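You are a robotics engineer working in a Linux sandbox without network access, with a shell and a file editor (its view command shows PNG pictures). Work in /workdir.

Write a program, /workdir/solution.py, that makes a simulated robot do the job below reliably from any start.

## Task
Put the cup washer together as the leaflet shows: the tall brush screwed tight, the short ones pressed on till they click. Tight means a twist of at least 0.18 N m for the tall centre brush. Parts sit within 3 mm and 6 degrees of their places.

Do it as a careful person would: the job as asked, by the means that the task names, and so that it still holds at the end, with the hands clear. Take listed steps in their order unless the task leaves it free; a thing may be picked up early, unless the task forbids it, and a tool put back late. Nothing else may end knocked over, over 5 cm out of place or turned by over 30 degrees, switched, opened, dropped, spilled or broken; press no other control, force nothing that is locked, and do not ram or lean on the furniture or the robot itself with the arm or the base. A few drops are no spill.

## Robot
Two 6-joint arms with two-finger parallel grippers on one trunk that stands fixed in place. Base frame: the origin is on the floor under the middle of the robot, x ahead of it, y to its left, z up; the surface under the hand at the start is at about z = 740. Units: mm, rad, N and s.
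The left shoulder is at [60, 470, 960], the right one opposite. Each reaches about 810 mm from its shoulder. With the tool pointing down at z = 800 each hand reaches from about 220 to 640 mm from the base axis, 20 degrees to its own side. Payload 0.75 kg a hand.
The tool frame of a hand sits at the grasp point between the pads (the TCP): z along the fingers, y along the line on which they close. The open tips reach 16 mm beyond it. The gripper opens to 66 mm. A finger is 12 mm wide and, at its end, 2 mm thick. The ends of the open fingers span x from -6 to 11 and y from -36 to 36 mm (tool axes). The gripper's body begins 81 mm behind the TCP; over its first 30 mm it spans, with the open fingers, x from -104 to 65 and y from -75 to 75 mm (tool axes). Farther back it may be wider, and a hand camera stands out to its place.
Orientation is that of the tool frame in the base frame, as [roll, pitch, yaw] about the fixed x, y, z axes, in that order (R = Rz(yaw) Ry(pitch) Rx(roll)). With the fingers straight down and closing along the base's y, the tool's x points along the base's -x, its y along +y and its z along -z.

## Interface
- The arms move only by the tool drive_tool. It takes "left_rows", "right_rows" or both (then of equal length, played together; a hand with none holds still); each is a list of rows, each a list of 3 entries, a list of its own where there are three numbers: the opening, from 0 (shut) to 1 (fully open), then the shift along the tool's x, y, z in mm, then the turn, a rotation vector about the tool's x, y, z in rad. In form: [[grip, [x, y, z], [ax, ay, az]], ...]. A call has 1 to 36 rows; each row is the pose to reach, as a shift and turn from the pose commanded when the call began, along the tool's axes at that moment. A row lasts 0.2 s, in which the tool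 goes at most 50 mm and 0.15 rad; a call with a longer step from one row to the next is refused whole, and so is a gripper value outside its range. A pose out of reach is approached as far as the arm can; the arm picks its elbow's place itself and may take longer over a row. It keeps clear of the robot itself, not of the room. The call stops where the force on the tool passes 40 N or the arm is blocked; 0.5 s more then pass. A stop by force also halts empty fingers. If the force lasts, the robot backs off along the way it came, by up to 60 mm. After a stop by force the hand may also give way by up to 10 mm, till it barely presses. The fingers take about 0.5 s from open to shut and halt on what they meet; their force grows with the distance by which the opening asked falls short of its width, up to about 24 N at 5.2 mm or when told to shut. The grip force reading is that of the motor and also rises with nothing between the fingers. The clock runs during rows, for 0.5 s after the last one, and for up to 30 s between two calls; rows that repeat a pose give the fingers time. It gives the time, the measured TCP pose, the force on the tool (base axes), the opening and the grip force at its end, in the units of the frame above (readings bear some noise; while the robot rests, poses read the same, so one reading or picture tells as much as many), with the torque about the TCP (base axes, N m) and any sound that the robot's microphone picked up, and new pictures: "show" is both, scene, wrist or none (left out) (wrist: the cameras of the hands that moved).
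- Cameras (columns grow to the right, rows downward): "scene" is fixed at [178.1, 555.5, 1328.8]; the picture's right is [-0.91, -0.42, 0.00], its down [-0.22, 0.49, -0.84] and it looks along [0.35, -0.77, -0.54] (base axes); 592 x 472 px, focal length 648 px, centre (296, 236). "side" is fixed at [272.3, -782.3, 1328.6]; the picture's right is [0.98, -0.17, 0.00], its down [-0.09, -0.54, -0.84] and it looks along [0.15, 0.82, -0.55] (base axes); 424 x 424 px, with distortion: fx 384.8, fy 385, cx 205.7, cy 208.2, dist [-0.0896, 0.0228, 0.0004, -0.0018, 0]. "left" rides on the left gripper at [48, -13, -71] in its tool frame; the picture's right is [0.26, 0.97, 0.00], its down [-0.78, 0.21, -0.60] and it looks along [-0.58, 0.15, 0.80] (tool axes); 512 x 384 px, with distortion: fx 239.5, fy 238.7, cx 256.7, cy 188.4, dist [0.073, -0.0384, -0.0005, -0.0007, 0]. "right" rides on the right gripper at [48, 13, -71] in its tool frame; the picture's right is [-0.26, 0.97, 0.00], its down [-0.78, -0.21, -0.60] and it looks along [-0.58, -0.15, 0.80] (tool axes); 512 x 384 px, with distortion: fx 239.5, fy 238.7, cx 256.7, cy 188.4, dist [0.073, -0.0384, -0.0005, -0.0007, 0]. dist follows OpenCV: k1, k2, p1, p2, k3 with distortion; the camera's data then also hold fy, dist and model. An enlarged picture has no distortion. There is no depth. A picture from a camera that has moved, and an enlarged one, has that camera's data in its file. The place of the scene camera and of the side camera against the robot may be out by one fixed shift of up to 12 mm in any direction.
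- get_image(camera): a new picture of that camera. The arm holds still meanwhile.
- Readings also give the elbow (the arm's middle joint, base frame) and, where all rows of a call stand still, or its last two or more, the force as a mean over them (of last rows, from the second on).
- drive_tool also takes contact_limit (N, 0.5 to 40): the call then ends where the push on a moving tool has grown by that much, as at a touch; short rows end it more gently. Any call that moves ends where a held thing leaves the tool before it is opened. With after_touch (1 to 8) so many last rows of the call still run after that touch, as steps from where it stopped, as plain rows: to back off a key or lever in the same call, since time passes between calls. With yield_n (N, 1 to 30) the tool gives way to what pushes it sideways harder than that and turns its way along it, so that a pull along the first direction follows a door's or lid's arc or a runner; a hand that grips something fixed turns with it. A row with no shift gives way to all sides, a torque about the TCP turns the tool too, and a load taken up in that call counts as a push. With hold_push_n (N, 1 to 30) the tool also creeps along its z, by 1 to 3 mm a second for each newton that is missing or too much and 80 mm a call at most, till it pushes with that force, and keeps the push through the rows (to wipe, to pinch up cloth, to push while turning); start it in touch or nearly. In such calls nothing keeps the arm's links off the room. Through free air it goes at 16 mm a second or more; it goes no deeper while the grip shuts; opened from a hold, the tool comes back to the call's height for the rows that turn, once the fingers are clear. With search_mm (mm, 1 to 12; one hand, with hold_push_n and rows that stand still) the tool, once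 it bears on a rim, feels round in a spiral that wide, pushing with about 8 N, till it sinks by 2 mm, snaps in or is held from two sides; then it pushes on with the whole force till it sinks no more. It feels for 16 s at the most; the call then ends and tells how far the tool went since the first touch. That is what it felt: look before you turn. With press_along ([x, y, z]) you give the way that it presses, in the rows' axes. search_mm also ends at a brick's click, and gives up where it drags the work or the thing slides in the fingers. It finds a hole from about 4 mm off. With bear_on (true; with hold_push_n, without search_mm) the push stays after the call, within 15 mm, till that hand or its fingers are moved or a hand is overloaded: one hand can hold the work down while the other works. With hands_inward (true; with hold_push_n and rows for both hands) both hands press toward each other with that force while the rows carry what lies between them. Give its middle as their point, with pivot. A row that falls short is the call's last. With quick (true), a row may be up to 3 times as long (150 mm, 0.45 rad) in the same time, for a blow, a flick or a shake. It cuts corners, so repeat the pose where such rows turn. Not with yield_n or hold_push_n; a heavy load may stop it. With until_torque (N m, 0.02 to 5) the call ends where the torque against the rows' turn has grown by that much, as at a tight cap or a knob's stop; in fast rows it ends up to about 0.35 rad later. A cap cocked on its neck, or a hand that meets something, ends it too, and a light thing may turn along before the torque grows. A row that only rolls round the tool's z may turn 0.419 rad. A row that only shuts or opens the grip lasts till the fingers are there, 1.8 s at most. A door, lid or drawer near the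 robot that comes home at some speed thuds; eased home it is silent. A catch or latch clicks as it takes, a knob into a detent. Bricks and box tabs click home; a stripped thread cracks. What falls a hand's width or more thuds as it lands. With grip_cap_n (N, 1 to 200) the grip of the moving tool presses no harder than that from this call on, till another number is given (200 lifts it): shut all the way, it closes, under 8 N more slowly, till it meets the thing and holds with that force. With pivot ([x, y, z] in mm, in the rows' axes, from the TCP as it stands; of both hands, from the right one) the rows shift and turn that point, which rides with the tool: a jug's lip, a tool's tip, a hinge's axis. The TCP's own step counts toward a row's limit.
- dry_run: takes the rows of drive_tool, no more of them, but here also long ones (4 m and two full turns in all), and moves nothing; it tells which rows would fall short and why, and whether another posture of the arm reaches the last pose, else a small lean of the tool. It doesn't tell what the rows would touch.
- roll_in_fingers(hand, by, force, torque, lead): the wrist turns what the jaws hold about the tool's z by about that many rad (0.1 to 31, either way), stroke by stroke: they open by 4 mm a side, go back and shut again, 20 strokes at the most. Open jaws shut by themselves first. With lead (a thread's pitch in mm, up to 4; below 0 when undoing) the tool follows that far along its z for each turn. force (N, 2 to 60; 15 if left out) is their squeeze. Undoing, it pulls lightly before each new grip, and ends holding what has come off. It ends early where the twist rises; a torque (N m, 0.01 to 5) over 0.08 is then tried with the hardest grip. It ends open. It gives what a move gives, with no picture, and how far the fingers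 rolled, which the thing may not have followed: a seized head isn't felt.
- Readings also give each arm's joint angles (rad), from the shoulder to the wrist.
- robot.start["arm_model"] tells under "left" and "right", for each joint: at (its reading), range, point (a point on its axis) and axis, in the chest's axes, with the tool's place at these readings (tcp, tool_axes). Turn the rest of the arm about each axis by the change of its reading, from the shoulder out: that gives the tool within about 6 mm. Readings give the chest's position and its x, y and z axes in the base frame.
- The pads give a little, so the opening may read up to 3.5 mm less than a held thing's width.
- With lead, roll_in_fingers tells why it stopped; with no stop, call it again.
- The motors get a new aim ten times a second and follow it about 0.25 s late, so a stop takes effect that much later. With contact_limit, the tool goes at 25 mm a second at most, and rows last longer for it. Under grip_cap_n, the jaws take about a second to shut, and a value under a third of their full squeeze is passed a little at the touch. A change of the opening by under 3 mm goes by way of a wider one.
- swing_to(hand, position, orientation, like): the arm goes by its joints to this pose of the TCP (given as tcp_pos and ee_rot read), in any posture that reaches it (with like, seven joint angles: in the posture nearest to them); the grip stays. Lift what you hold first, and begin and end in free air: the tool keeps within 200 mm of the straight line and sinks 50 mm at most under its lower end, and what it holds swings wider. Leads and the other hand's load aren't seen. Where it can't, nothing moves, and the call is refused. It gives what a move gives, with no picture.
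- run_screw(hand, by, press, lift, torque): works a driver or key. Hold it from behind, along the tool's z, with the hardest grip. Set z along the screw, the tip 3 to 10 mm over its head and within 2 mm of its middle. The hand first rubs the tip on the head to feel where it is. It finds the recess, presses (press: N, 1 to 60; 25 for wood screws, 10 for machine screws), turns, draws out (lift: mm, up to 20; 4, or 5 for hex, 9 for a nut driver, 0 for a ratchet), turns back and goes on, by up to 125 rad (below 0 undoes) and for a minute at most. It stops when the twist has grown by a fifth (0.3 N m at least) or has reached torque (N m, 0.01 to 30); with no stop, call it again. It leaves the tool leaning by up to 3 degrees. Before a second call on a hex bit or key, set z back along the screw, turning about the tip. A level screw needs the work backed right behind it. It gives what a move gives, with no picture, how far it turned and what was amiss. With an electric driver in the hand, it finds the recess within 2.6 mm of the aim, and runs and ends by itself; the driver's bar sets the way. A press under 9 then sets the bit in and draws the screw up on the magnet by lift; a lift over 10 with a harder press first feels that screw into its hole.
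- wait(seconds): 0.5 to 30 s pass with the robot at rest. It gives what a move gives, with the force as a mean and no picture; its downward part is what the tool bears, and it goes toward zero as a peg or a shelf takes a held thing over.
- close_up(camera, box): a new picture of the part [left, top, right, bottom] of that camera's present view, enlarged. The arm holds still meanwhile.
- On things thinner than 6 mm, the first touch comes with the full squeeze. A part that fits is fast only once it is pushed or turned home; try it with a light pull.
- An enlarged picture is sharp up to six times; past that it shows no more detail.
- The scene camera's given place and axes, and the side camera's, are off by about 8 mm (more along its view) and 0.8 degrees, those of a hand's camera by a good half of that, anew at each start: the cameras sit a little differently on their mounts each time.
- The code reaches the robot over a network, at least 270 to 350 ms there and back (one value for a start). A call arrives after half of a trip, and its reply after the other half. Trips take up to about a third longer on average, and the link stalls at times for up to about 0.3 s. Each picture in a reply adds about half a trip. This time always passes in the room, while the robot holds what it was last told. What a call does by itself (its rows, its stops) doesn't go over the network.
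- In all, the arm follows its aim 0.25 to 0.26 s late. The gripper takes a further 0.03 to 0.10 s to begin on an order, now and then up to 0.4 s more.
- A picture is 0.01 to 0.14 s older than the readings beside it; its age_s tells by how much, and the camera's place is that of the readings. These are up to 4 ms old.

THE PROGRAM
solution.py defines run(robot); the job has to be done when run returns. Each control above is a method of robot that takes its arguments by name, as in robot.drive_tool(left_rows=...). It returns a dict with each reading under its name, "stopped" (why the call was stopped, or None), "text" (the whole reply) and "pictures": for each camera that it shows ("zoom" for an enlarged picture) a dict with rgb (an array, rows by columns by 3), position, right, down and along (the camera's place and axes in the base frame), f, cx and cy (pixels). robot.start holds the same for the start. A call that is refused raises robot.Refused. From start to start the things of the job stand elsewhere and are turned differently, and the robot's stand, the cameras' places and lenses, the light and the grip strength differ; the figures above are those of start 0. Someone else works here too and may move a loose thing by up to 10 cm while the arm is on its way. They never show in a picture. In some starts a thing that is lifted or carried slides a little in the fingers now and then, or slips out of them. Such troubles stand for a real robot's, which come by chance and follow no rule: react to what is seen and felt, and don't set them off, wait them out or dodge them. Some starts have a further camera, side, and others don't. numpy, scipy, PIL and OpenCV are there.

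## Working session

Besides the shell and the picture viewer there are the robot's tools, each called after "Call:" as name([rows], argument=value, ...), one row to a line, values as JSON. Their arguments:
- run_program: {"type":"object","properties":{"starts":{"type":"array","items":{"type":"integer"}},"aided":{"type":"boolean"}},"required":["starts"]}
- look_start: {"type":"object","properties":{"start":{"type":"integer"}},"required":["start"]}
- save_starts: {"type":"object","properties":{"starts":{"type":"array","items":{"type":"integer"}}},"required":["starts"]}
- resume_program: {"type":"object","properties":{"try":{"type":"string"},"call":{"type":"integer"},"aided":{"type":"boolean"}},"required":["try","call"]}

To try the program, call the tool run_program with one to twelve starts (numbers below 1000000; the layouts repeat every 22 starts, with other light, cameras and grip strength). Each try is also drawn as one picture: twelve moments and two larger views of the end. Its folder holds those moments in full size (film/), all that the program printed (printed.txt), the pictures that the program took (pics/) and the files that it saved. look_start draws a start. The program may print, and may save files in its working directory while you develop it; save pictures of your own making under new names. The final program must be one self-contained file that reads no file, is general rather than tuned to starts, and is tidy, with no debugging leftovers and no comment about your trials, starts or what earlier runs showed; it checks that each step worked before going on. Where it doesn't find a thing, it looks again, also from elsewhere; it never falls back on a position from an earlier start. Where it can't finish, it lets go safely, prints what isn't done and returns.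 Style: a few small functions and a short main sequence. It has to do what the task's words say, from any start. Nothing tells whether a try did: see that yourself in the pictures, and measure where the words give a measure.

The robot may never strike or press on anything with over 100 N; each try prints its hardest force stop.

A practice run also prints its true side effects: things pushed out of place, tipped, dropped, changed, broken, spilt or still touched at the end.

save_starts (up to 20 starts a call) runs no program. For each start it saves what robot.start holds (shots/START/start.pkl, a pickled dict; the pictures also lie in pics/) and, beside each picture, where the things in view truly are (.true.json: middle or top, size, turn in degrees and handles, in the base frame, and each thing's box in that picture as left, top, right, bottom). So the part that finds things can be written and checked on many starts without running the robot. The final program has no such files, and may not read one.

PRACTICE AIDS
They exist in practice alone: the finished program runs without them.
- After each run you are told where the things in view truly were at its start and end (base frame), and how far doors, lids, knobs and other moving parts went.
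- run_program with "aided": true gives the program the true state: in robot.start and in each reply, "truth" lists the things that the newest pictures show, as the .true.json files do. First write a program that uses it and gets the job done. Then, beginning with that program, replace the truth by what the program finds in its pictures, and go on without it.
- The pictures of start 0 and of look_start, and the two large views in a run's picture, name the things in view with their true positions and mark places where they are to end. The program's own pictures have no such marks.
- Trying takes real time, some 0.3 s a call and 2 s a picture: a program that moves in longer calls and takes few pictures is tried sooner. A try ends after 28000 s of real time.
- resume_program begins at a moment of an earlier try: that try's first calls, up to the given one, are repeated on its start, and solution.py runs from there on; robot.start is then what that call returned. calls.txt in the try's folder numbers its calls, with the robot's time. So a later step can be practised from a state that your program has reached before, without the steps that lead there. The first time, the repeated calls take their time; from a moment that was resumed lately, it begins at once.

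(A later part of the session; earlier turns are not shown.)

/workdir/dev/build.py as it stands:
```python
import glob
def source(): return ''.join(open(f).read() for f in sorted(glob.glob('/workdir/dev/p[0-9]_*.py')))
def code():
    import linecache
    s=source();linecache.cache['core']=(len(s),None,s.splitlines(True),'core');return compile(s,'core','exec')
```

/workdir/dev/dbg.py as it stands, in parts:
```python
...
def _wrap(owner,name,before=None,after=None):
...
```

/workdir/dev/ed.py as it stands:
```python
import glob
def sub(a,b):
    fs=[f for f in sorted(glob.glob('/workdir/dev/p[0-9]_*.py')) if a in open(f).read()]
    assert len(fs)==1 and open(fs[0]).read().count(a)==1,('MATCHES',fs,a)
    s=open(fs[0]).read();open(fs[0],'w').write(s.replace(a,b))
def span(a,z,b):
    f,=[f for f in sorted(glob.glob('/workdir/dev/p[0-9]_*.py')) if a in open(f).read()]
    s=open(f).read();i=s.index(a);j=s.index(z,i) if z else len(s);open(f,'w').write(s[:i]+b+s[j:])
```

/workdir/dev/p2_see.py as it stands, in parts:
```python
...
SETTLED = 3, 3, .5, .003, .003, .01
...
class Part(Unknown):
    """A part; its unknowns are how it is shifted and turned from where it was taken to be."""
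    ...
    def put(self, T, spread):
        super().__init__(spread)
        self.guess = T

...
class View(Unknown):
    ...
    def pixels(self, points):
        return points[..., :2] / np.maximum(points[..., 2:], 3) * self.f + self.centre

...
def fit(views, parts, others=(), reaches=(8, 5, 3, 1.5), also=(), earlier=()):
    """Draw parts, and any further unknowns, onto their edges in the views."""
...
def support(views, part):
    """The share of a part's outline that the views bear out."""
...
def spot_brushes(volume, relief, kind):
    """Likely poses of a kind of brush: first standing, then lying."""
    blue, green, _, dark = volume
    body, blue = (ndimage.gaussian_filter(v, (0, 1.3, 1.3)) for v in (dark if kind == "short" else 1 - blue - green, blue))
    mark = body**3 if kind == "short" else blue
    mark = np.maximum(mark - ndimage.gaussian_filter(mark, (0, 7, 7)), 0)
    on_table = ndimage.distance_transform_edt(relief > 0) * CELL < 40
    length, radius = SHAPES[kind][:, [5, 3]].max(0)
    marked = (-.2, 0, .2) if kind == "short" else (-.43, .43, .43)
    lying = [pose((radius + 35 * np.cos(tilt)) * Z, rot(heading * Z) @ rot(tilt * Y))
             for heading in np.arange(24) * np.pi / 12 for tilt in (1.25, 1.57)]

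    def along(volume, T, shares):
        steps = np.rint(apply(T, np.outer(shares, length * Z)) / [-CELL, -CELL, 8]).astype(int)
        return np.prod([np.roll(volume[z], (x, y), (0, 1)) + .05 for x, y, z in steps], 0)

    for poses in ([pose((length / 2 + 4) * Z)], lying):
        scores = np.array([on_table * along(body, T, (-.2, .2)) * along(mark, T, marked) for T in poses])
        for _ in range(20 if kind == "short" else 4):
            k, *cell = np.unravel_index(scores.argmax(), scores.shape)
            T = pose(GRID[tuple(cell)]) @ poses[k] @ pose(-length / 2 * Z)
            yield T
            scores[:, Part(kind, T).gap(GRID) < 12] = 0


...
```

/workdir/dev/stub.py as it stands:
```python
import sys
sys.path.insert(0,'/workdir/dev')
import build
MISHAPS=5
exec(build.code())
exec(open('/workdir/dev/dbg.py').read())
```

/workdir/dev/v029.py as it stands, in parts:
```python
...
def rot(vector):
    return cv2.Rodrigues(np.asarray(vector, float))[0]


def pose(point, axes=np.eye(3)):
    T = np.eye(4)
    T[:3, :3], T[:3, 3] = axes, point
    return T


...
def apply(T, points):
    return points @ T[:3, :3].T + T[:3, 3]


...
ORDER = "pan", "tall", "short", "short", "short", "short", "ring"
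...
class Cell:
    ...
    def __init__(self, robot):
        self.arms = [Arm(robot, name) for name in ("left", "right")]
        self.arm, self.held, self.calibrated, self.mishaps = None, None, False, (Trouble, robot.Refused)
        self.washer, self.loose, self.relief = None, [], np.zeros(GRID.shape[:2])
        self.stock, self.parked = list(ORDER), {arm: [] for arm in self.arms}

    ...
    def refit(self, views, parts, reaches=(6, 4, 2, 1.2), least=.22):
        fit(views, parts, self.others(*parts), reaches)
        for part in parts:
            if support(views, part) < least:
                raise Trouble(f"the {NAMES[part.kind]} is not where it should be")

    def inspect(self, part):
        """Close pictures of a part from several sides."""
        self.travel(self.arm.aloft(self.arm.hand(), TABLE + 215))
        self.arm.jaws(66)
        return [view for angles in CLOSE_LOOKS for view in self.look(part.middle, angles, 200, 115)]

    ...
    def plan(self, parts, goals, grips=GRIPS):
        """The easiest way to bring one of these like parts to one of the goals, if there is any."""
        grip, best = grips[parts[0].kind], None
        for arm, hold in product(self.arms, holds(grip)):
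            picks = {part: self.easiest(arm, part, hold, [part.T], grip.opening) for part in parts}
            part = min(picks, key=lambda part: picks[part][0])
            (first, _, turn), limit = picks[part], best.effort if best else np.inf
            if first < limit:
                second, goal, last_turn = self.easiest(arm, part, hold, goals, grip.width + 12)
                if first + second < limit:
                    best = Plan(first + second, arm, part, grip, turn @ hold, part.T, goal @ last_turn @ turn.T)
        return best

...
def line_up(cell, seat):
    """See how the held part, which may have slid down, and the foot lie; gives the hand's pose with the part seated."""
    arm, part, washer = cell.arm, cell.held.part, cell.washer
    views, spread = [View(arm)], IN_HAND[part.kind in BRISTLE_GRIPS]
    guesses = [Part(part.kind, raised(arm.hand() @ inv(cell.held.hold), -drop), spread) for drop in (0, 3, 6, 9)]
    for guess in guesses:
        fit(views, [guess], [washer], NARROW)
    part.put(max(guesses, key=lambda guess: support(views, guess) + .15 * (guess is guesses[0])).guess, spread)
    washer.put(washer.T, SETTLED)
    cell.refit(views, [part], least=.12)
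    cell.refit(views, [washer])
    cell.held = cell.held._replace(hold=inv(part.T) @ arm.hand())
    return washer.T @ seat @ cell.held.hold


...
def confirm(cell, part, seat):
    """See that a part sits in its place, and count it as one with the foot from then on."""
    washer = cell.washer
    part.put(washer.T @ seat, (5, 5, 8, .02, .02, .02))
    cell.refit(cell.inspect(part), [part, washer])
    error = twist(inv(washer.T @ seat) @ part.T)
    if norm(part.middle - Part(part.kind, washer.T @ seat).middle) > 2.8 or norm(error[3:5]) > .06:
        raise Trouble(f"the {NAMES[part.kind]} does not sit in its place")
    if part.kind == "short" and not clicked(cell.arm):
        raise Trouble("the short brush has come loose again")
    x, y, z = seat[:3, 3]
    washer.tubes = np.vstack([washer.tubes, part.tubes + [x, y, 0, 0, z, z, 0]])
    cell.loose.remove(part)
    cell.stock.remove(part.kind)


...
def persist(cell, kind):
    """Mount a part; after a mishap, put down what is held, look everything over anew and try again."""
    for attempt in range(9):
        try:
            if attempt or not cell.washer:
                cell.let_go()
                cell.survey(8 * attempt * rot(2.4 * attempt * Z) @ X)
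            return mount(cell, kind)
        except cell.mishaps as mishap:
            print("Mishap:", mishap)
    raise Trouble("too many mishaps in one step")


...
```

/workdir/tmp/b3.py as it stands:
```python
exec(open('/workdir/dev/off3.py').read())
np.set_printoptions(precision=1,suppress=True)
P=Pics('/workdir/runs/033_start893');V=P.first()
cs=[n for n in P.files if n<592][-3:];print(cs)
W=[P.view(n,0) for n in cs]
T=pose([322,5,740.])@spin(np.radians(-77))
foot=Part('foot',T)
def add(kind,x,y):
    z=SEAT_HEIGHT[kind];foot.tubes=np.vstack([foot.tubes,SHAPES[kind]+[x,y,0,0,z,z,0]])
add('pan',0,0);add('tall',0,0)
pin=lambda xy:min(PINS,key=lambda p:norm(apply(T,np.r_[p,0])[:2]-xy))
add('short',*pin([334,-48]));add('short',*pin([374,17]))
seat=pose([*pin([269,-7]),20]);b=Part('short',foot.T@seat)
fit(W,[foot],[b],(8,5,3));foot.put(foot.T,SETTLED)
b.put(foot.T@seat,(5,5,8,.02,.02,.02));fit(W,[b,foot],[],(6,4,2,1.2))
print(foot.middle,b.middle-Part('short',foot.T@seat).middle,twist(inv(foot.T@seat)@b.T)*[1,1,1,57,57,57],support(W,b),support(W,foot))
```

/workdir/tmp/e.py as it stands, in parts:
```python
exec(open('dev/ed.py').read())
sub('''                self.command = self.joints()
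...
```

```bash
cd /workdir && export OMP_NUM_THREADS=1 OPENBLAS_NUM_THREADS=1 && cat >> tmp/b3.py <<'E'
F=foot.T;base=foot.tubes[:-10];A=[[334,-48],[374,17],[269,-7]]
for v in W: print([v.pixels(apply(v.back,np.r_[a,818.]+[2,2,0])).round() for a in A],v.rgb.shape)
for k in range(3):
    foot.tubes=base
    for j in range(3):
        if j!=k: add('short',*pin(A[j]))
    seat=pose([*pin(A[k]),20])
    for two in (0,1):
        out=[]
        for r,a in [(0,0)]+list(product((2,4),range(6))):
            foot.put(pose(r*rot(a*1.05*Z)@X)@F,SETTLED);b.put(foot.T@seat,SETTLED)
            if two: fit(W,[foot],[b],(6,4,2,1.2))
            b.put(foot.T@seat,(5,5,8,.02,.02,.02));fit(W,[b] if two else [b,foot],[foot] if two else [],(6,4,2,1.2))
            out.append(norm(b.middle-Part('short',foot.T@seat).middle))
        print(k,two,np.array(out),round(support(W,b),2))
E
python tmp/b3.py; awk '$1>=535 && $1<=592 {printf "%s:%s%s ",$1,$2,substr($4,1,1)}' runs/033_start893/calls.txt
```

```text
[583, 586, 589]
[324.1   6.9 823.4] [-0.1 -0.2 -0.2] [ 0.2  0.  -0.2  0.1 -0.   0.1] 0.4281617035960478 0.673779190463532
[array([370., 157.]), array([462.,  30.]), array([256., 115.])] (384, 512, 3)
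[array([291., 210.]), array([399., 187.]), array([256., 116.])] (384, 512, 3)
[array([203., 199.]), array([287., 239.]), array([257., 121.])] (384, 512, 3)
0 0 [0.5 0.5 0.5 0.5 0.5 0.6 0.6 2.4 7.1 4.6 0.5 0.6 0.6] 0.47
0 1 [0.5 0.5 0.6 0.5 0.5 0.5 0.5 0.6 0.6 0.5 0.5 0.5 0.5] 0.48
1 0 [0.4 1.4 0.4 0.4 0.3 2.6 2.6 2.8 2.1 0.5 0.6 4.6 3.1] 0.26
1 1 [0.4 0.5 0.4 0.4 0.4 0.4 0.4 0.4 0.4 0.4 0.4 0.4 0.4] 0.38
2 0 [0.4 0.4 0.2 0.2 0.3 3.9 3.6 0.3 0.2 0.3 0.3 3.9 3.9] 0.38
2 1 [0.4 0.4 0.4 0.4 0.4 0.4 0.4 0.4 0.4 0.4 0.4 0.3 0.4] 0.44
535:1252.9d 536:1256.0d 537:1257.8d 538:1259.2d 539:1263.8d 540:1268.2d 541:1268.5c 542:1271.8d 543:1274.8d 544:1275.1c 545:1278.5d 546:1281.5d 547:1281.8c 548:1288.2d 549:1292.0d 550:1293.4d 551:1295.4d 552:1295.7c 553:1297.5d 554:1297.8c 555:1300.3d 556:1302.6d 557:1304.4d 558:1307.0d 559:1308.2d 560:1311.7d 561:1314.9d 562:1318.3d 563:1321.5d 564:1324.8d 565:1325.1c 566:1328.3d 567:1329.9d 568:1330.2c 569:1332.5d 570:1334.1d 571:1336.1d 572:1337.9d 573:1339.7d 574:1341.5d 575:1343.5d 576:1346.0d 577:1347.4d 578:1350.4d 579:1352.2d 580:1353.6d 581:1358.5d 582:1363.1d 583:1363.4c 584:1366.6d 585:1369.6d 586:1369.9c 587:1373.1d 588:1376.1d 589:1376.4c 590:1382.1d 591:1386.7d 592:1387.7s 
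```

```bash
cd /workdir && python - <<'E'
exec(open('dev/ed.py').read())
sub('''    washer = cell.washer
    part.put(washer.T @ seat, (5, 5, 8, .02, .02, .02))
    cell.refit(cell.inspect(part), [part, washer])
''','''    washer, views = cell.washer, cell.inspect(part)
    cell.refit(views, [washer])
    part.put(washer.T @ seat, (5, 5, 8, .02, .02, .02))
    cell.refit(views, [part, washer])
''')
sub('''    cell.refit(views, [washer])
    cell.held = ''','''    cell.refit(views, [washer], least=.15 if part.kind == "pan" else .22)  # the pan may hide all of the foot
    cell.held = ''')
sub('''"""The easiest way to bring one of these like parts to one of the goals, if there is any."""
        grip, best = grips[parts[0].kind], None
''','''"""The easiest way, if any, to bring one of these like parts to a goal; repeated setbacks vary the choice."""
        grip, best, chance = grips[parts[0].kind], None, np.random.default_rng(self.setbacks)
''')
sub('''            if first < limit:
''','''            first += chance.random() * (self.setbacks > 2)
            if first < limit:
''')
sub('self.stock, self.parked = list(ORDER), {arm: [] for arm in self.arms}','self.stock, self.parked, self.setbacks = list(ORDER), {arm: [] for arm in self.arms}, 0')
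sub('''    for attempt in range(9):
''','''    for attempt in range(9):
        cell.setbacks = attempt
''')
sub('range(20 if kind == "short" else 4)','range(14 if kind == "short" else 4)')
E
cp dev/stub.py solution.py && cat >> solution.py <<'E'
import os
_n=int(os.getcwd().split('start')[-1]) if 'start' in os.getcwd() else 0
if _n>1100: _wrap(Cell,'plan',lambda c,*a,**k:setattr(c,'setbacks',3+(_n+len(c.stock))%6))
E
python -c "import sys;sys.path.insert(0,'dev');import build;open('dev/v034.py','w').write(build.source());build.code()"; diff dev/v029.py dev/v034.py | grep -c '^>'
```

```text
15
```

Call:
run_program(starts=[883,882,893,1103,1109,1111], aided=true)

```text
start 883: the program ran to its end; ended at 1336 s after 576 calls; force stops 0; side effects: none; picture: runs/035_start883/film.png
truly, at the start (base frame, mm): cup washer foot middle [535.0, -115.0, 759.0], turned -90.0 degrees; splash pan middle [363.0, -245.0, 749.0], turned -79.0 degrees; tie ring middle [358.0, -65.0, 746.0], turned -45.0 degrees; tall centre brush middle [460.0, 60.0, 821.0], turned 90.0 degrees; short side brush middle [288.0, 106.0, 798.0], turned -157.0 degrees; short side brush middle [386.0, 60.0, 806.0], turned 90.0 degrees; short side brush middle [537.0, 40.0, 806.0], turned -122.0 degrees; short side brush middle [592.0, 105.0, 798.0], turned -23.0 degrees; brush rack middle [460.0, 60.0, 750.0], turned -90.0 degrees; noodle box middle [385.0, -400.0, 757.0], turned -2.0 degrees; mustard tub middle [535.0, -400.0, 760.0], turned -90.0 degrees; broth pack middle [365.0, -495.0, 772.0], turned -84.0 degrees; kimchi jar middle [500.0, -490.0, 770.0], turned -90.0 degrees; cup washer leaflet middle [744.0, -110.0, 873.0], turned -90.0 degrees
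truly, at the end (base frame, mm): cup washer foot middle [346.0, -66.0, 759.0], turned -91.0 degrees; splash pan middle [346.0, -66.0, 765.0], turned 179.0 degrees; tie ring middle [346.0, -66.0, 862.0], turned 89.0 degrees; tall centre brush middle [346.0, -66.0, 833.0], turned 21.0 degrees; short side brush middle [345.0, -120.0, 818.0], turned 156.0 degrees; short side brush middle [400.0, -67.0, 818.0], turned -159.0 degrees; short side brush middle [292.0, -65.0, 818.0], turned -124.0 degrees; short side brush middle [347.0, -12.0, 818.0], turned -71.0 degrees; broth pack middle [365.0, -495.0, 772.0], turned -84.0 degrees; noodle box middle [385.0, -400.0, 757.0], turned -2.0 degrees; kimchi jar middle [500.0, -490.0, 770.0], turned -90.0 degrees; brown carton left bottom flap middle [360.0, -640.0, 748.0], turned to 0.0 degrees (shut 90.0, open 0.0); mustard tub middle [535.0, -400.0, 760.0], turned -90.0 degrees; brown carton left wall middle [450.0, -640.0, 748.0], turned to 2.0 degrees (shut 90.0, open 0.0); brown carton front bottom flap middle [356.0, -675.0, 742.0], turned to 0.0 degrees (shut 90.0, open 0.0); brown carton middle [450.0, -675.0, 742.0], turned -90.0 degrees
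truly, parts that move: brown carton left bottom flap turns from 90 (shut) to 0 (open) degrees: 0 at the start, 0 to 0 on the way, 0 at the end; brown carton left wall turns from 90 (shut) to 0 (open) degrees: 2 at the start, 2 to 2 on the way, 2 at the end; brown carton front bottom flap turns from 90 (shut) to 0 (open) degrees: 0 at the start, 0 to 0 on the way, 0 at the end; brown carton left top flap turns from 90 (shut) to 0 (open) degrees: 0 at the start, 0 to 0 on the way, 0 at the end

start 882: the program ran to its end; ended at 1296 s after 554 calls; force stops 0; side effects: none; picture: runs/035_start882/film.png
truly, at the start (base frame, mm): cup washer foot middle [485.0, -15.0, 759.0], turned -90.0 degrees; splash pan middle [337.0, -162.0, 749.0], turned -87.0 degrees; tie ring middle [308.0, 35.0, 746.0], turned -45.0 degrees; tall centre brush middle [410.0, 160.0, 821.0], turned 90.0 degrees; short side brush middle [223.0, 168.0, 798.0], turned 101.0 degrees; short side brush middle [335.0, 205.0, 798.0], turned -97.0 degrees; short side brush middle [504.0, 200.0, 798.0], turned -123.0 degrees; short side brush middle [559.0, 113.0, 798.0], turned -93.0 degrees; brush rack middle [410.0, 160.0, 750.0], turned -90.0 degrees; noodle box middle [335.0, -300.0, 757.0], turned -2.0 degrees; mustard tub middle [485.0, -300.0, 760.0], turned -90.0 degrees; cup washer leaflet middle [695.0, -35.0, 873.0], turned -90.0 degrees; broth pack middle [315.0, -395.0, 772.0], turned -84.0 degrees; kimchi jar middle [450.0, -390.0, 770.0], turned -90.0 degrees
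truly, at the end (base frame, mm): cup washer foot middle [353.0, 33.0, 759.0], turned -92.0 degrees; splash pan middle [353.0, 33.0, 765.0], turned -92.0 degrees; tie ring middle [353.0, 32.0, 862.0], turned -1.0 degrees; tall centre brush middle [353.0, 33.0, 833.0], turned 68.0 degrees; short side brush middle [299.0, 34.0, 818.0], turned 99.0 degrees; short side brush middle [351.0, -21.0, 818.0], turned -167.0 degrees; short side brush middle [407.0, 31.0, 818.0], turned -79.0 degrees; short side brush middle [355.0, 87.0, 818.0], turned -140.0 degrees; broth pack middle [315.0, -395.0, 772.0], turned -84.0 degrees; brown carton left bottom flap middle [310.0, -540.0, 748.0], turned to 0.0 degrees (shut 90.0, open 0.0); brown carton left wall middle [400.0, -540.0, 748.0], turned to 2.0 degrees (shut 90.0, open 0.0); kimchi jar middle [450.0, -390.0, 770.0], turned -90.0 degrees; brown carton front bottom flap middle [306.0, -575.0, 742.0], turned to 0.0 degrees (shut 90.0, open 0.0); brown carton left top flap middle [490.0, -540.0, 748.0], turned to 0.0 degrees (shut 90.0, open 0.0); noodle box middle [335.0, -300.0, 757.0], turned -2.0 degrees; brown carton front top flap middle [494.0, -575.0, 742.0], turned to 0.0 degrees (shut 90.0, open 0.0)
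truly, parts that move: brown carton left wall turns from 90 (shut) to 0 (open) degrees: 2 at the start, 2 to 2 on the way, 2 at the end; brown carton left top flap turns from 90 (shut) to 0 (open) degrees: 0 at the start, 0 to 0 on the way, 0 at the end; brown carton front top flap turns from 90 (shut) to 0 (open) degrees: 0 at the start, 0 to 0 on the way, 0 at the end; brown carton left bottom flap turns from 90 (shut) to 0 (open) degrees: 0 at the start, 0 to 0 on the way, 0 at the end; brown carton front bottom flap turns from 90 (shut) to 0 (open) degrees: 0 at the start, 0 to 0 on the way, 0 at the end

start 893: the program ran to its end; ended at 1652 s after 710 calls; force stops 0; side effects: none; picture: runs/035_start893/film.png
truly, at the start (base frame, mm): cup washer foot middle [472.0, -93.0, 759.0], turned -80.0 degrees; splash pan middle [325.0, -190.0, 749.0], turned -78.0 degrees; tie ring middle [273.0, 14.0, 746.0], turned -91.0 degrees; tall centre brush middle [398.0, 127.0, 821.0], turned 89.0 degrees; short side brush middle [275.0, 152.0, 806.0], turned -57.0 degrees; short side brush middle [324.0, 128.0, 806.0], turned 89.0 degrees; short side brush middle [542.0, 60.0, 798.0], turned 130.0 degrees; short side brush middle [540.0, 125.0, 806.0], turned 89.0 degrees; brush rack middle [398.0, 127.0, 750.0], turned -91.0 degrees; noodle box middle [335.0, -350.0, 757.0], turned -2.0 degrees; mustard tub middle [485.0, -350.0, 760.0], turned -90.0 degrees; broth pack middle [315.0, -445.0, 772.0], turned -84.0 degrees; kimchi jar middle [450.0, -440.0, 770.0], turned -90.0 degrees; cup washer leaflet middle [690.0, -113.0, 873.0], turned -90.0 degrees
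truly, at the end (base frame, mm): cup washer foot middle [329.0, 1.0, 759.0], turned -77.0 degrees; splash pan middle [329.0, 1.0, 765.0], turned -77.0 degrees; tie ring middle [329.0, 1.0, 862.0], turned 102.0 degrees; tall centre brush middle [329.0, 1.0, 833.0], turned 41.0 degrees; short side brush middle [340.0, -51.0, 818.0], turned -66.0 degrees; short side brush middle [381.0, 13.0, 818.0], turned 124.0 degrees; short side brush middle [317.0, 54.0, 818.0], turned 116.0 degrees; short side brush middle [276.0, -10.0, 818.0], turned 136.0 degrees; broth pack middle [315.0, -445.0, 772.0], turned -84.0 degrees; kimchi jar middle [450.0, -440.0, 770.0], turned -90.0 degrees; brown carton left wall middle [400.0, -590.0, 748.0], turned to 2.0 degrees (shut 90.0, open 0.0); brown carton left bottom flap middle [310.0, -590.0, 748.0], turned to 0.0 degrees (shut 90.0, open 0.0); noodle box middle [335.0, -350.0, 757.0], turned -2.0 degrees; brown carton middle [400.0, -625.0, 742.0], turned -90.0 degrees; brown carton front bottom flap middle [306.0, -625.0, 742.0], turned to 0.0 degrees (shut 90.0, open 0.0); brown carton left top flap middle [490.0, -590.0, 748.0], turned to 0.0 degrees (shut 90.0, open 0.0)
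truly, parts that move: brown carton left wall turns from 90 (shut) to 0 (open) degrees: 2 at the start, 2 to 2 on the way, 2 at the end; brown carton left bottom flap turns from 90 (shut) to 0 (open) degrees: 0 at the start, 0 to 0 on the way, 0 at the end; brown carton front bottom flap turns from 90 (shut) to 0 (open) degrees: 0 at the start, 0 to 0 on the way, 0 at the end; brown carton left top flap turns from 90 (shut) to 0 (open) degrees: 0 at the start, 0 to 0 on the way, 0 at the end; brown carton front top flap turns from 90 (shut) to 0 (open) degrees: 0 at the start, 0 to 0 on the way, 0 at the end

start 1103: the program ran to its end; ended at 1418 s after 590 calls; force stops 0; side effects: none; picture: runs/035_start1103/film.png
truly, at the start (base frame, mm): cup washer foot middle [535.0, -115.0, 759.0], turned -90.0 degrees; splash pan middle [363.0, -245.0, 749.0], turned -79.0 degrees; tie ring middle [358.0, -65.0, 746.0], turned -45.0 degrees; tall centre brush middle [460.0, 60.0, 821.0], turned 90.0 degrees; short side brush middle [288.0, 106.0, 798.0], turned -157.0 degrees; short side brush middle [386.0, 60.0, 806.0], turned 90.0 degrees; short side brush middle [537.0, 40.0, 806.0], turned -122.0 degrees; short side brush middle [592.0, 105.0, 798.0], turned -23.0 degrees; noodle box middle [385.0, -400.0, 757.0], turned -2.0 degrees; brush rack middle [460.0, 60.0, 750.0], turned -90.0 degrees; mustard tub middle [535.0, -400.0, 760.0], turned -90.0 degrees; broth pack middle [365.0, -495.0, 772.0], turned -84.0 degrees
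truly, at the end (base frame, mm): cup washer foot middle [346.0, -68.0, 759.0], turned -91.0 degrees; splash pan middle [346.0, -68.0, 765.0], turned -91.0 degrees; tie ring middle [346.0, -69.0, 862.0], turned 89.0 degrees; tall centre brush middle [346.0, -68.0, 833.0], turned 32.0 degrees; short side brush middle [345.0, -122.0, 818.0], turned 0.0 degrees; short side brush middle [400.0, -69.0, 818.0], turned 44.0 degrees; short side brush middle [292.0, -67.0, 818.0], turned -146.0 degrees; short side brush middle [346.0, -14.0, 818.0], turned -91.0 degrees; broth pack middle [365.0, -495.0, 772.0], turned -84.0 degrees; noodle box middle [385.0, -400.0, 757.0], turned -2.0 degrees; kimchi jar middle [500.0, -490.0, 770.0], turned -90.0 degrees; brown carton left bottom flap middle [360.0, -640.0, 748.0], turned to 0.0 degrees (shut 90.0, open 0.0); mustard tub middle [535.0, -400.0, 760.0], turned -90.0 degrees; brown carton left wall middle [450.0, -640.0, 748.0], turned to 2.0 degrees (shut 90.0, open 0.0); brown carton front bottom flap middle [356.0, -675.0, 742.0], turned to 0.0 degrees (shut 90.0, open 0.0); brown carton middle [450.0, -675.0, 742.0], turned -90.0 degrees
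truly, parts that move: brown carton left bottom flap turns from 90 (shut) to 0 (open) degrees: 0 at the start, 0 to 0 on the way, 0 at the end; brown carton left wall turns from 90 (shut) to 0 (open) degrees: 2 at the start, 2 to 2 on the way, 2 at the end; brown carton front bottom flap turns from 90 (shut) to 0 (open) degrees: 0 at the start, 0 to 0 on the way, 0 at the end; brown carton left top flap turns from 90 (shut) to 0 (open) degrees: 0 at the start, 0 to 0 on the way, 0 at the end

start 1109: the program ran to its end; ended at 1774 s after 729 calls; force stops 0; side effects: none; picture: runs/035_start1109/film.png
truly, at the start (base frame, mm): cup washer foot middle [526.0, -33.0, 759.0], turned -92.0 degrees; splash pan middle [375.0, -140.0, 749.0], turned -78.0 degrees; tie ring middle [348.0, 40.0, 746.0], turned -1.0 degrees; tall centre brush middle [499.0, 172.0, 821.0], turned 94.0 degrees; short side brush middle [292.0, 200.0, 798.0], turned -67.0 degrees; short side brush middle [401.0, 180.0, 806.0], turned -41.0 degrees; short side brush middle [515.0, 94.0, 798.0], turned 173.0 degrees; short side brush middle [713.0, 179.0, 798.0], turned 48.0 degrees; noodle box middle [385.0, -300.0, 757.0], turned -2.0 degrees; mustard tub middle [535.0, -300.0, 760.0], turned -90.0 degrees; broth pack middle [365.0, -395.0, 772.0], turned -84.0 degrees; brush rack middle [460.0, 160.0, 750.0], turned -90.0 degrees; kimchi jar middle [500.0, -390.0, 770.0], turned -90.0 degrees; cup washer leaflet middle [729.0, -108.0, 873.0], turned -91.0 degrees
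truly, at the end (base frame, mm): cup washer foot middle [388.0, 35.0, 759.0], turned -95.0 degrees; splash pan middle [387.0, 35.0, 765.0], turned 176.0 degrees; tie ring middle [388.0, 36.0, 862.0], turned -5.0 degrees; tall centre brush middle [388.0, 35.0, 833.0], turned 46.0 degrees; short side brush middle [441.0, 31.0, 818.0], turned 124.0 degrees; short side brush middle [383.0, -18.0, 818.0], turned 67.0 degrees; short side brush middle [334.0, 40.0, 818.0], turned 165.0 degrees; short side brush middle [392.0, 89.0, 818.0], turned -87.0 degrees; broth pack middle [365.0, -395.0, 772.0], turned -84.0 degrees; brown carton left bottom flap middle [360.0, -540.0, 748.0], turned to 0.0 degrees (shut 90.0, open 0.0); brown carton left wall middle [450.0, -540.0, 748.0], turned to 2.0 degrees (shut 90.0, open 0.0); brown carton front bottom flap middle [356.0, -575.0, 742.0], turned to 0.0 degrees (shut 90.0, open 0.0); kimchi jar middle [500.0, -390.0, 770.0], turned -90.0 degrees; brown carton middle [450.0, -575.0, 742.0], turned -90.0 degrees; noodle box middle [385.0, -300.0, 757.0], turned -2.0 degrees; brown carton left top flap middle [540.0, -540.0, 748.0], turned to 0.0 degrees (shut 90.0, open 0.0)
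truly, parts that move: brown carton left bottom flap turns from 90 (shut) to 0 (open) degrees: 0 at the start, 0 to 0 on the way, 0 at the end; brown carton left wall turns from 90 (shut) to 0 (open) degrees: 2 at the start, 2 to 2 on the way, 2 at the end; brown carton front bottom flap turns from 90 (shut) to 0 (open) degrees: 0 at the start, 0 to 0 on the way, 0 at the end; brown carton left top flap turns from 90 (shut) to 0 (open) degrees: 0 at the start, 0 to 0 on the way, 0 at the end; brown carton front top flap turns from 90 (shut) to 0 (open) degrees: 0 at the start, 0 to 0 on the way, 0 at the end

start 1111: the program ran to its end; ended at 1515 s after 648 calls; force stops 0; side effects: none; picture: runs/035_start1111/film.png
truly, at the start (base frame, mm): cup washer foot middle [535.0, -115.0, 759.0], turned -90.0 degrees; splash pan middle [383.0, -250.0, 749.0], turned -77.0 degrees; tie ring middle [358.0, -65.0, 746.0], turned -45.0 degrees; tall centre brush middle [460.0, 60.0, 821.0], turned 90.0 degrees; short side brush middle [293.0, 105.0, 798.0], turned 158.0 degrees; short side brush middle [386.0, 60.0, 806.0], turned 90.0 degrees; short side brush middle [544.0, -21.0, 772.0], turned 36.0 degrees; short side brush middle [613.0, 74.0, 806.0], turned 75.0 degrees; brush rack middle [460.0, 60.0, 750.0], turned -90.0 degrees
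truly, at the end (base frame, mm): cup washer foot middle [345.0, -65.0, 759.0], turned -93.0 degrees; splash pan middle [345.0, -65.0, 765.0], turned 177.0 degrees; tie ring middle [346.0, -65.0, 862.0], turned -3.0 degrees; tall centre brush middle [345.0, -65.0, 833.0], turned 10.0 degrees; short side brush middle [291.0, -62.0, 818.0], turned -2.0 degrees; short side brush middle [343.0, -119.0, 818.0], turned 87.0 degrees; short side brush middle [399.0, -67.0, 818.0], turned 99.0 degrees; short side brush middle [348.0, -11.0, 818.0], turned 6.0 degrees; broth pack middle [365.0, -495.0, 772.0], turned -84.0 degrees; noodle box middle [385.0, -400.0, 757.0], turned -2.0 degrees; kimchi jar middle [500.0, -490.0, 770.0], turned -90.0 degrees; brown carton left bottom flap middle [360.0, -640.0, 748.0], turned to 0.0 degrees (shut 90.0, open 0.0); mustard tub middle [535.0, -400.0, 760.0], turned -90.0 degrees; brown carton left wall middle [450.0, -640.0, 748.0], turned to 2.0 degrees (shut 90.0, open 0.0); brown carton front bottom flap middle [356.0, -675.0, 742.0], turned to 0.0 degrees (shut 90.0, open 0.0); brown carton middle [450.0, -675.0, 742.0], turned -90.0 degrees
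truly, parts that move: brown carton left bottom flap turns from 90 (shut) to 0 (open) degrees: 0 at the start, 0 to 0 on the way, 0 at the end; brown carton left wall turns from 90 (shut) to 0 (open) degrees: 2 at the start, 2 to 2 on the way, 2 at the end; brown carton front bottom flap turns from 90 (shut) to 0 (open) degrees: 0 at the start, 0 to 0 on the way, 0 at the end; brown carton left top flap turns from 90 (shut) to 0 (open) degrees: 0 at the start, 0 to 0 on the way, 0 at the end; brown carton front top flap turns from 90 (shut) to 0 (open) degrees: 0 at the start, 0 to 0 on the way, 0 at the end
```

```bash
cd /workdir; cp dev/v034.py solution.py; python - <<'E'
import glob,re,sys,numpy as np
for run in sorted(glob.glob('runs/035_*/out.txt')):
    step=None;o=[];prev='';tw=[];snaps=0;m2=[];feel=[]
    for l in open(run):
        m=re.search(r'STEP (\w+)',l)
        if m: step=m[1]
        if step=='pan' and 'refit 1 foot' in l and 'refit 1' in prev and l.split()[0]==prev.split()[0]: o.append(float(re.search(r'sup (\S+)',l)[1]))
        if 'stroke' in l: tw=eval(re.search(r'stroke (\[.*?\])',l)[1])
        snaps+='heard: snap' in l
        if 'Mishap' in l or 'thud' in l or 'crack' in l: m2.append(l.strip()[:70])
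        prev=l
    print(run[5:-8],'pan line-ups',o,'last twists',tw[-4:],'snaps',snaps,m2)
E
```

```text
035_start1103 pan line-ups [0.59, 0.51] last twists [0.03, 0.13, 0.27, 0.42] snaps 4 []
035_start1109 pan line-ups [0.76, 0.76] last twists [0.07, 0.06, 0.42, 0.39] snaps 4 ['Mishap: stopped in row 12 (right hand): the held thing left the tool; ']
035_start1111 pan line-ups [0.66, 0.73] last twists [0.17, 0.27, 0.26, 0.27] snaps 4 []
035_start882 pan line-ups [0.62, 0.66] last twists [0.03, 0.08, 0.29, 0.41] snaps 4 []
035_start883 pan line-ups [0.2, 0.2] last twists [0.02, 0.35, 0.3, 0.33] snaps 4 []
035_start893 pan line-ups [0.67, 0.72] last twists [0.12, 0.26, 0.39, 0.27] snaps 5 ['Mishap: the short brush does not sit in its place']
```

```bash
cd /workdir && grep -B14 -A8 "does not sit" runs/035_start893/out.txt | cut -c1-170; echo; grep -n "stroke\|refit 3 foot\|GRASP tall\|width 26" runs/035_start1111/out.txt | cut -c1-170 | head -14
```

```text
#443 t=996   refit 1 short [542.  128.9 806.3] tilt 0.2 err [2.  3.9 0.3] truetilt 0 sup 0.58 x [-0.  0.  0.] [-0.  0. -0.]
#446 t=1002   feel 0 short 0.4 [0.5 0.2 0.4] w 32.0
#448 t=1007   width 11.8 19.3 off [-0.2  0.4 -0.5 -0.   0.1 -0.1]
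#454 t=1023   refit 1 short [278.1  -9.  861. ] tilt 0.5 err [2.1 3.  0. ] truetilt 1 sup 0.50 x [0.5 0.3 0. ] [-0.  0. -0.]
#454 t=1023   refit 1 foot [331.4   3.2 758.2] tilt 0.4 err [ 2.4  2.2 -0.8] truetilt 0 sup 0.51 x [ 0.4 -0.1  0.1] [ 0.  0. -0.]
#456 t=1028   feel 27 short 27.4 [ 0.   0.  27.4] w 11.8
#457 t=1028   refit 1 short [278.7  -8.3 845.1] tilt 0.5 err [1.7 2.7 0.1] truetilt 1 sup 0.44 x [0.  0.1 0.2] [-0.  0. -0.]
#457 t=1028   refit 1 foot [331.4   3.3 758.3] tilt 0.4 err [ 2.4  2.3 -0.7] truetilt 0 sup 0.55 x [-0.   0.2  0.2] [ 0.   0.  -0.2]
   #465 t=1043.7 heard: snap
#465 t=1044   feel 0 short 0.4 [-0.3 -0.   0.4] w 11.8
#466 t=1046   press 8 [279.8  -7.7 877.7] ' snap'
#479 t=1076   refit 3 foot [331.1   3.1 758.3] tilt 0.4 err [ 2.1  2.1 -0.7] truetilt 0 sup 0.66 x [-0.4 -0.   0.2] [ 0.   0.1 -0. ]
#479 t=1076   refit 3 short [277.5  -8.8 821.5] tilt 0.3 err [1.5 1.2 3.5] truetilt 0 sup 0.35 x [-0.8  1.   3.6] [ 0.5 -0.  -0. ]
#479 t=1076   refit 3 foot [331.1   3.1 758.3] tilt 0.4 err [ 2.1  2.1 -0.7] truetilt 0 sup 0.66 x [-0.4  0.   0.2] [ 0.   0.1 -0. ]
Mishap: the short brush does not sit in its place
#577 t=1325   found foot [331.2   3.3 758.2] tilt 0.4 err [ 2.2  2.3 -0.8] truetilt 0 sup 0.48
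#577 t=1325   found ring [ 494.9 -246.2  746.6] tilt 0.1 err [3.9 2.8 0.6] truetilt 0 sup 0.51
#577 t=1325   found short [544.   63.1 798.2] tilt 0.2 err [2.  3.1 0.2] truetilt 0 sup 0.46
#577 t=1325   found short [277.8  -8.1 814.7] tilt 0.1 err [ 1.8  1.9 -3.3] truetilt 0 sup 0.33
      [-0.1  0.1 -0.3  1.2  0.6  1.1  0.1  0.   0.7  0.3] [-0.2 -2.2 -0.6] [-0.2  0.3  0.2]
      [ 0.2 -0.  -0.2  0.5 -1.   2.7 -0.5 -0.2  0.1 -0. ] [-2.1  2.5 10.9] [0.1 0.1 0.1]
#577 t=1325 GRASP short right eff 0.48 [281.  -7. 873.] -> [281.  -8. 876.] tilt 0.00 0.01
#582 t=1365   refit 1 short [277.9  -8.  814.8] tilt 0.1 err [ 1.9  2.  -3.2] truetilt 0 sup 0.63 x [0.1 0.1 0.1] [ 0. -0. -0.]

33:#240 t=593   refit 3 foot [349.2 -66.3 758.9] tilt 0.3 err [ 4.2 -1.3 -0.1] truetilt 0 sup 0.76 x [-0.1 -0.2  0.4] [0.2 0.  0.4]
46:#282 t=686   refit 3 foot [349.  -66.5 759. ] tilt 0.3 err [ 4.  -1.5 -0. ] truetilt 0 sup 0.62 x [ 0.2 -0.   0.2] [0.  0.  0.1]
48:#282 t=686   refit 3 foot [349.  -66.5 759. ] tilt 0.3 err [ 4.  -1.5  0. ] truetilt 0 sup 0.62 x [ 0.2 -0.   0.2] [0.  0.  0.1]
50:#282 t=686 GRASP tall left eff 1.51 [463.  58. 894.] -> [349. -68. 905.] tilt 0.30 0.30
54:#295 t=718   width 26.4 33.0 off [ 0.2 -0.1  0.2  0.1 -0.   0.2]
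65:#336 t=804   stroke [0.04, 0.07, 0.04, 0.02, 0.01, 0.08, 0.03, 0.07, 0.07, 0.07] [348.4 -66.8 906.7] 26.8
67:#353 t=839   stroke [0.07, 0.09, 0.08, 0.03, 0.06, 0.05, 0.06, 0.03, 0.06, 0.1, 0.04] [348.4 -66.7 906.2] 26.5
69:#370 t=873   stroke [0.04, 0.06, 0.09, 0.11, -0.01, 0.04, 0.05, 0.06, -0.01, 0.11, 0.07] [348.4 -66.2 904.4] 26.7
71:#389 t=911   stroke [0.07, 0.04, 0.05, 0.02, 0.05, -0.02, 0.06, 0.06, 0.07, 0.04, 0.1] [348.4 -66.2 905. ] 26.6
73:#406 t=945   stroke [0.1, 0.07, 0.06, 0.04, 0.08, 0.04, 0.05, 0.17, 0.27, 0.26, 0.27] [348.2 -66.  904.3] 26.6
74:#421 t=978   refit 3 foot [349. -67. 759.] tilt 0.3 err [ 4. -2. -0.] truetilt 0 sup 0.59 x [ 0.9  0.4 -0.1] [-0.1 -0.   0.1]
76:#421 t=978   refit 3 foot [349.1 -67.1 759. ] tilt 0.3 err [ 4.1 -2.1 -0. ] truetilt 0 sup 0.58 x [ 0.9  0.4 -0.1] [-0. -0. -0.]
91:#464 t=1080   refit 3 foot [349.  -67.  758.6] tilt 0.1 err [ 4.  -2.  -0.4] truetilt 0 sup 0.77 x [ 0.2 -0.1 -0.3] [-0.1  0.1 -0.5]
93:#464 t=1080   refit 3 foot [349.  -67.  758.6] tilt 0.1 err [ 4.  -2.  -0.4] truetilt 0 sup 0.77 x [ 0.2 -0.1 -0.3] [-0.1  0.1 -0.5]
```

```bash
cd /workdir && wc -l dev/p*.py solution.py && diff <(python -c "import sys;sys.path.insert(0,'dev');import build;print(build.source(),end='')") solution.py && echo same
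```

```text
   256 dev/p1_arm.py
   499 dev/p2_see.py
   261 dev/p3_cell.py
   236 dev/p4_job.py
    14 dev/probe.py
  1252 solution.py
  2518 total
same
```

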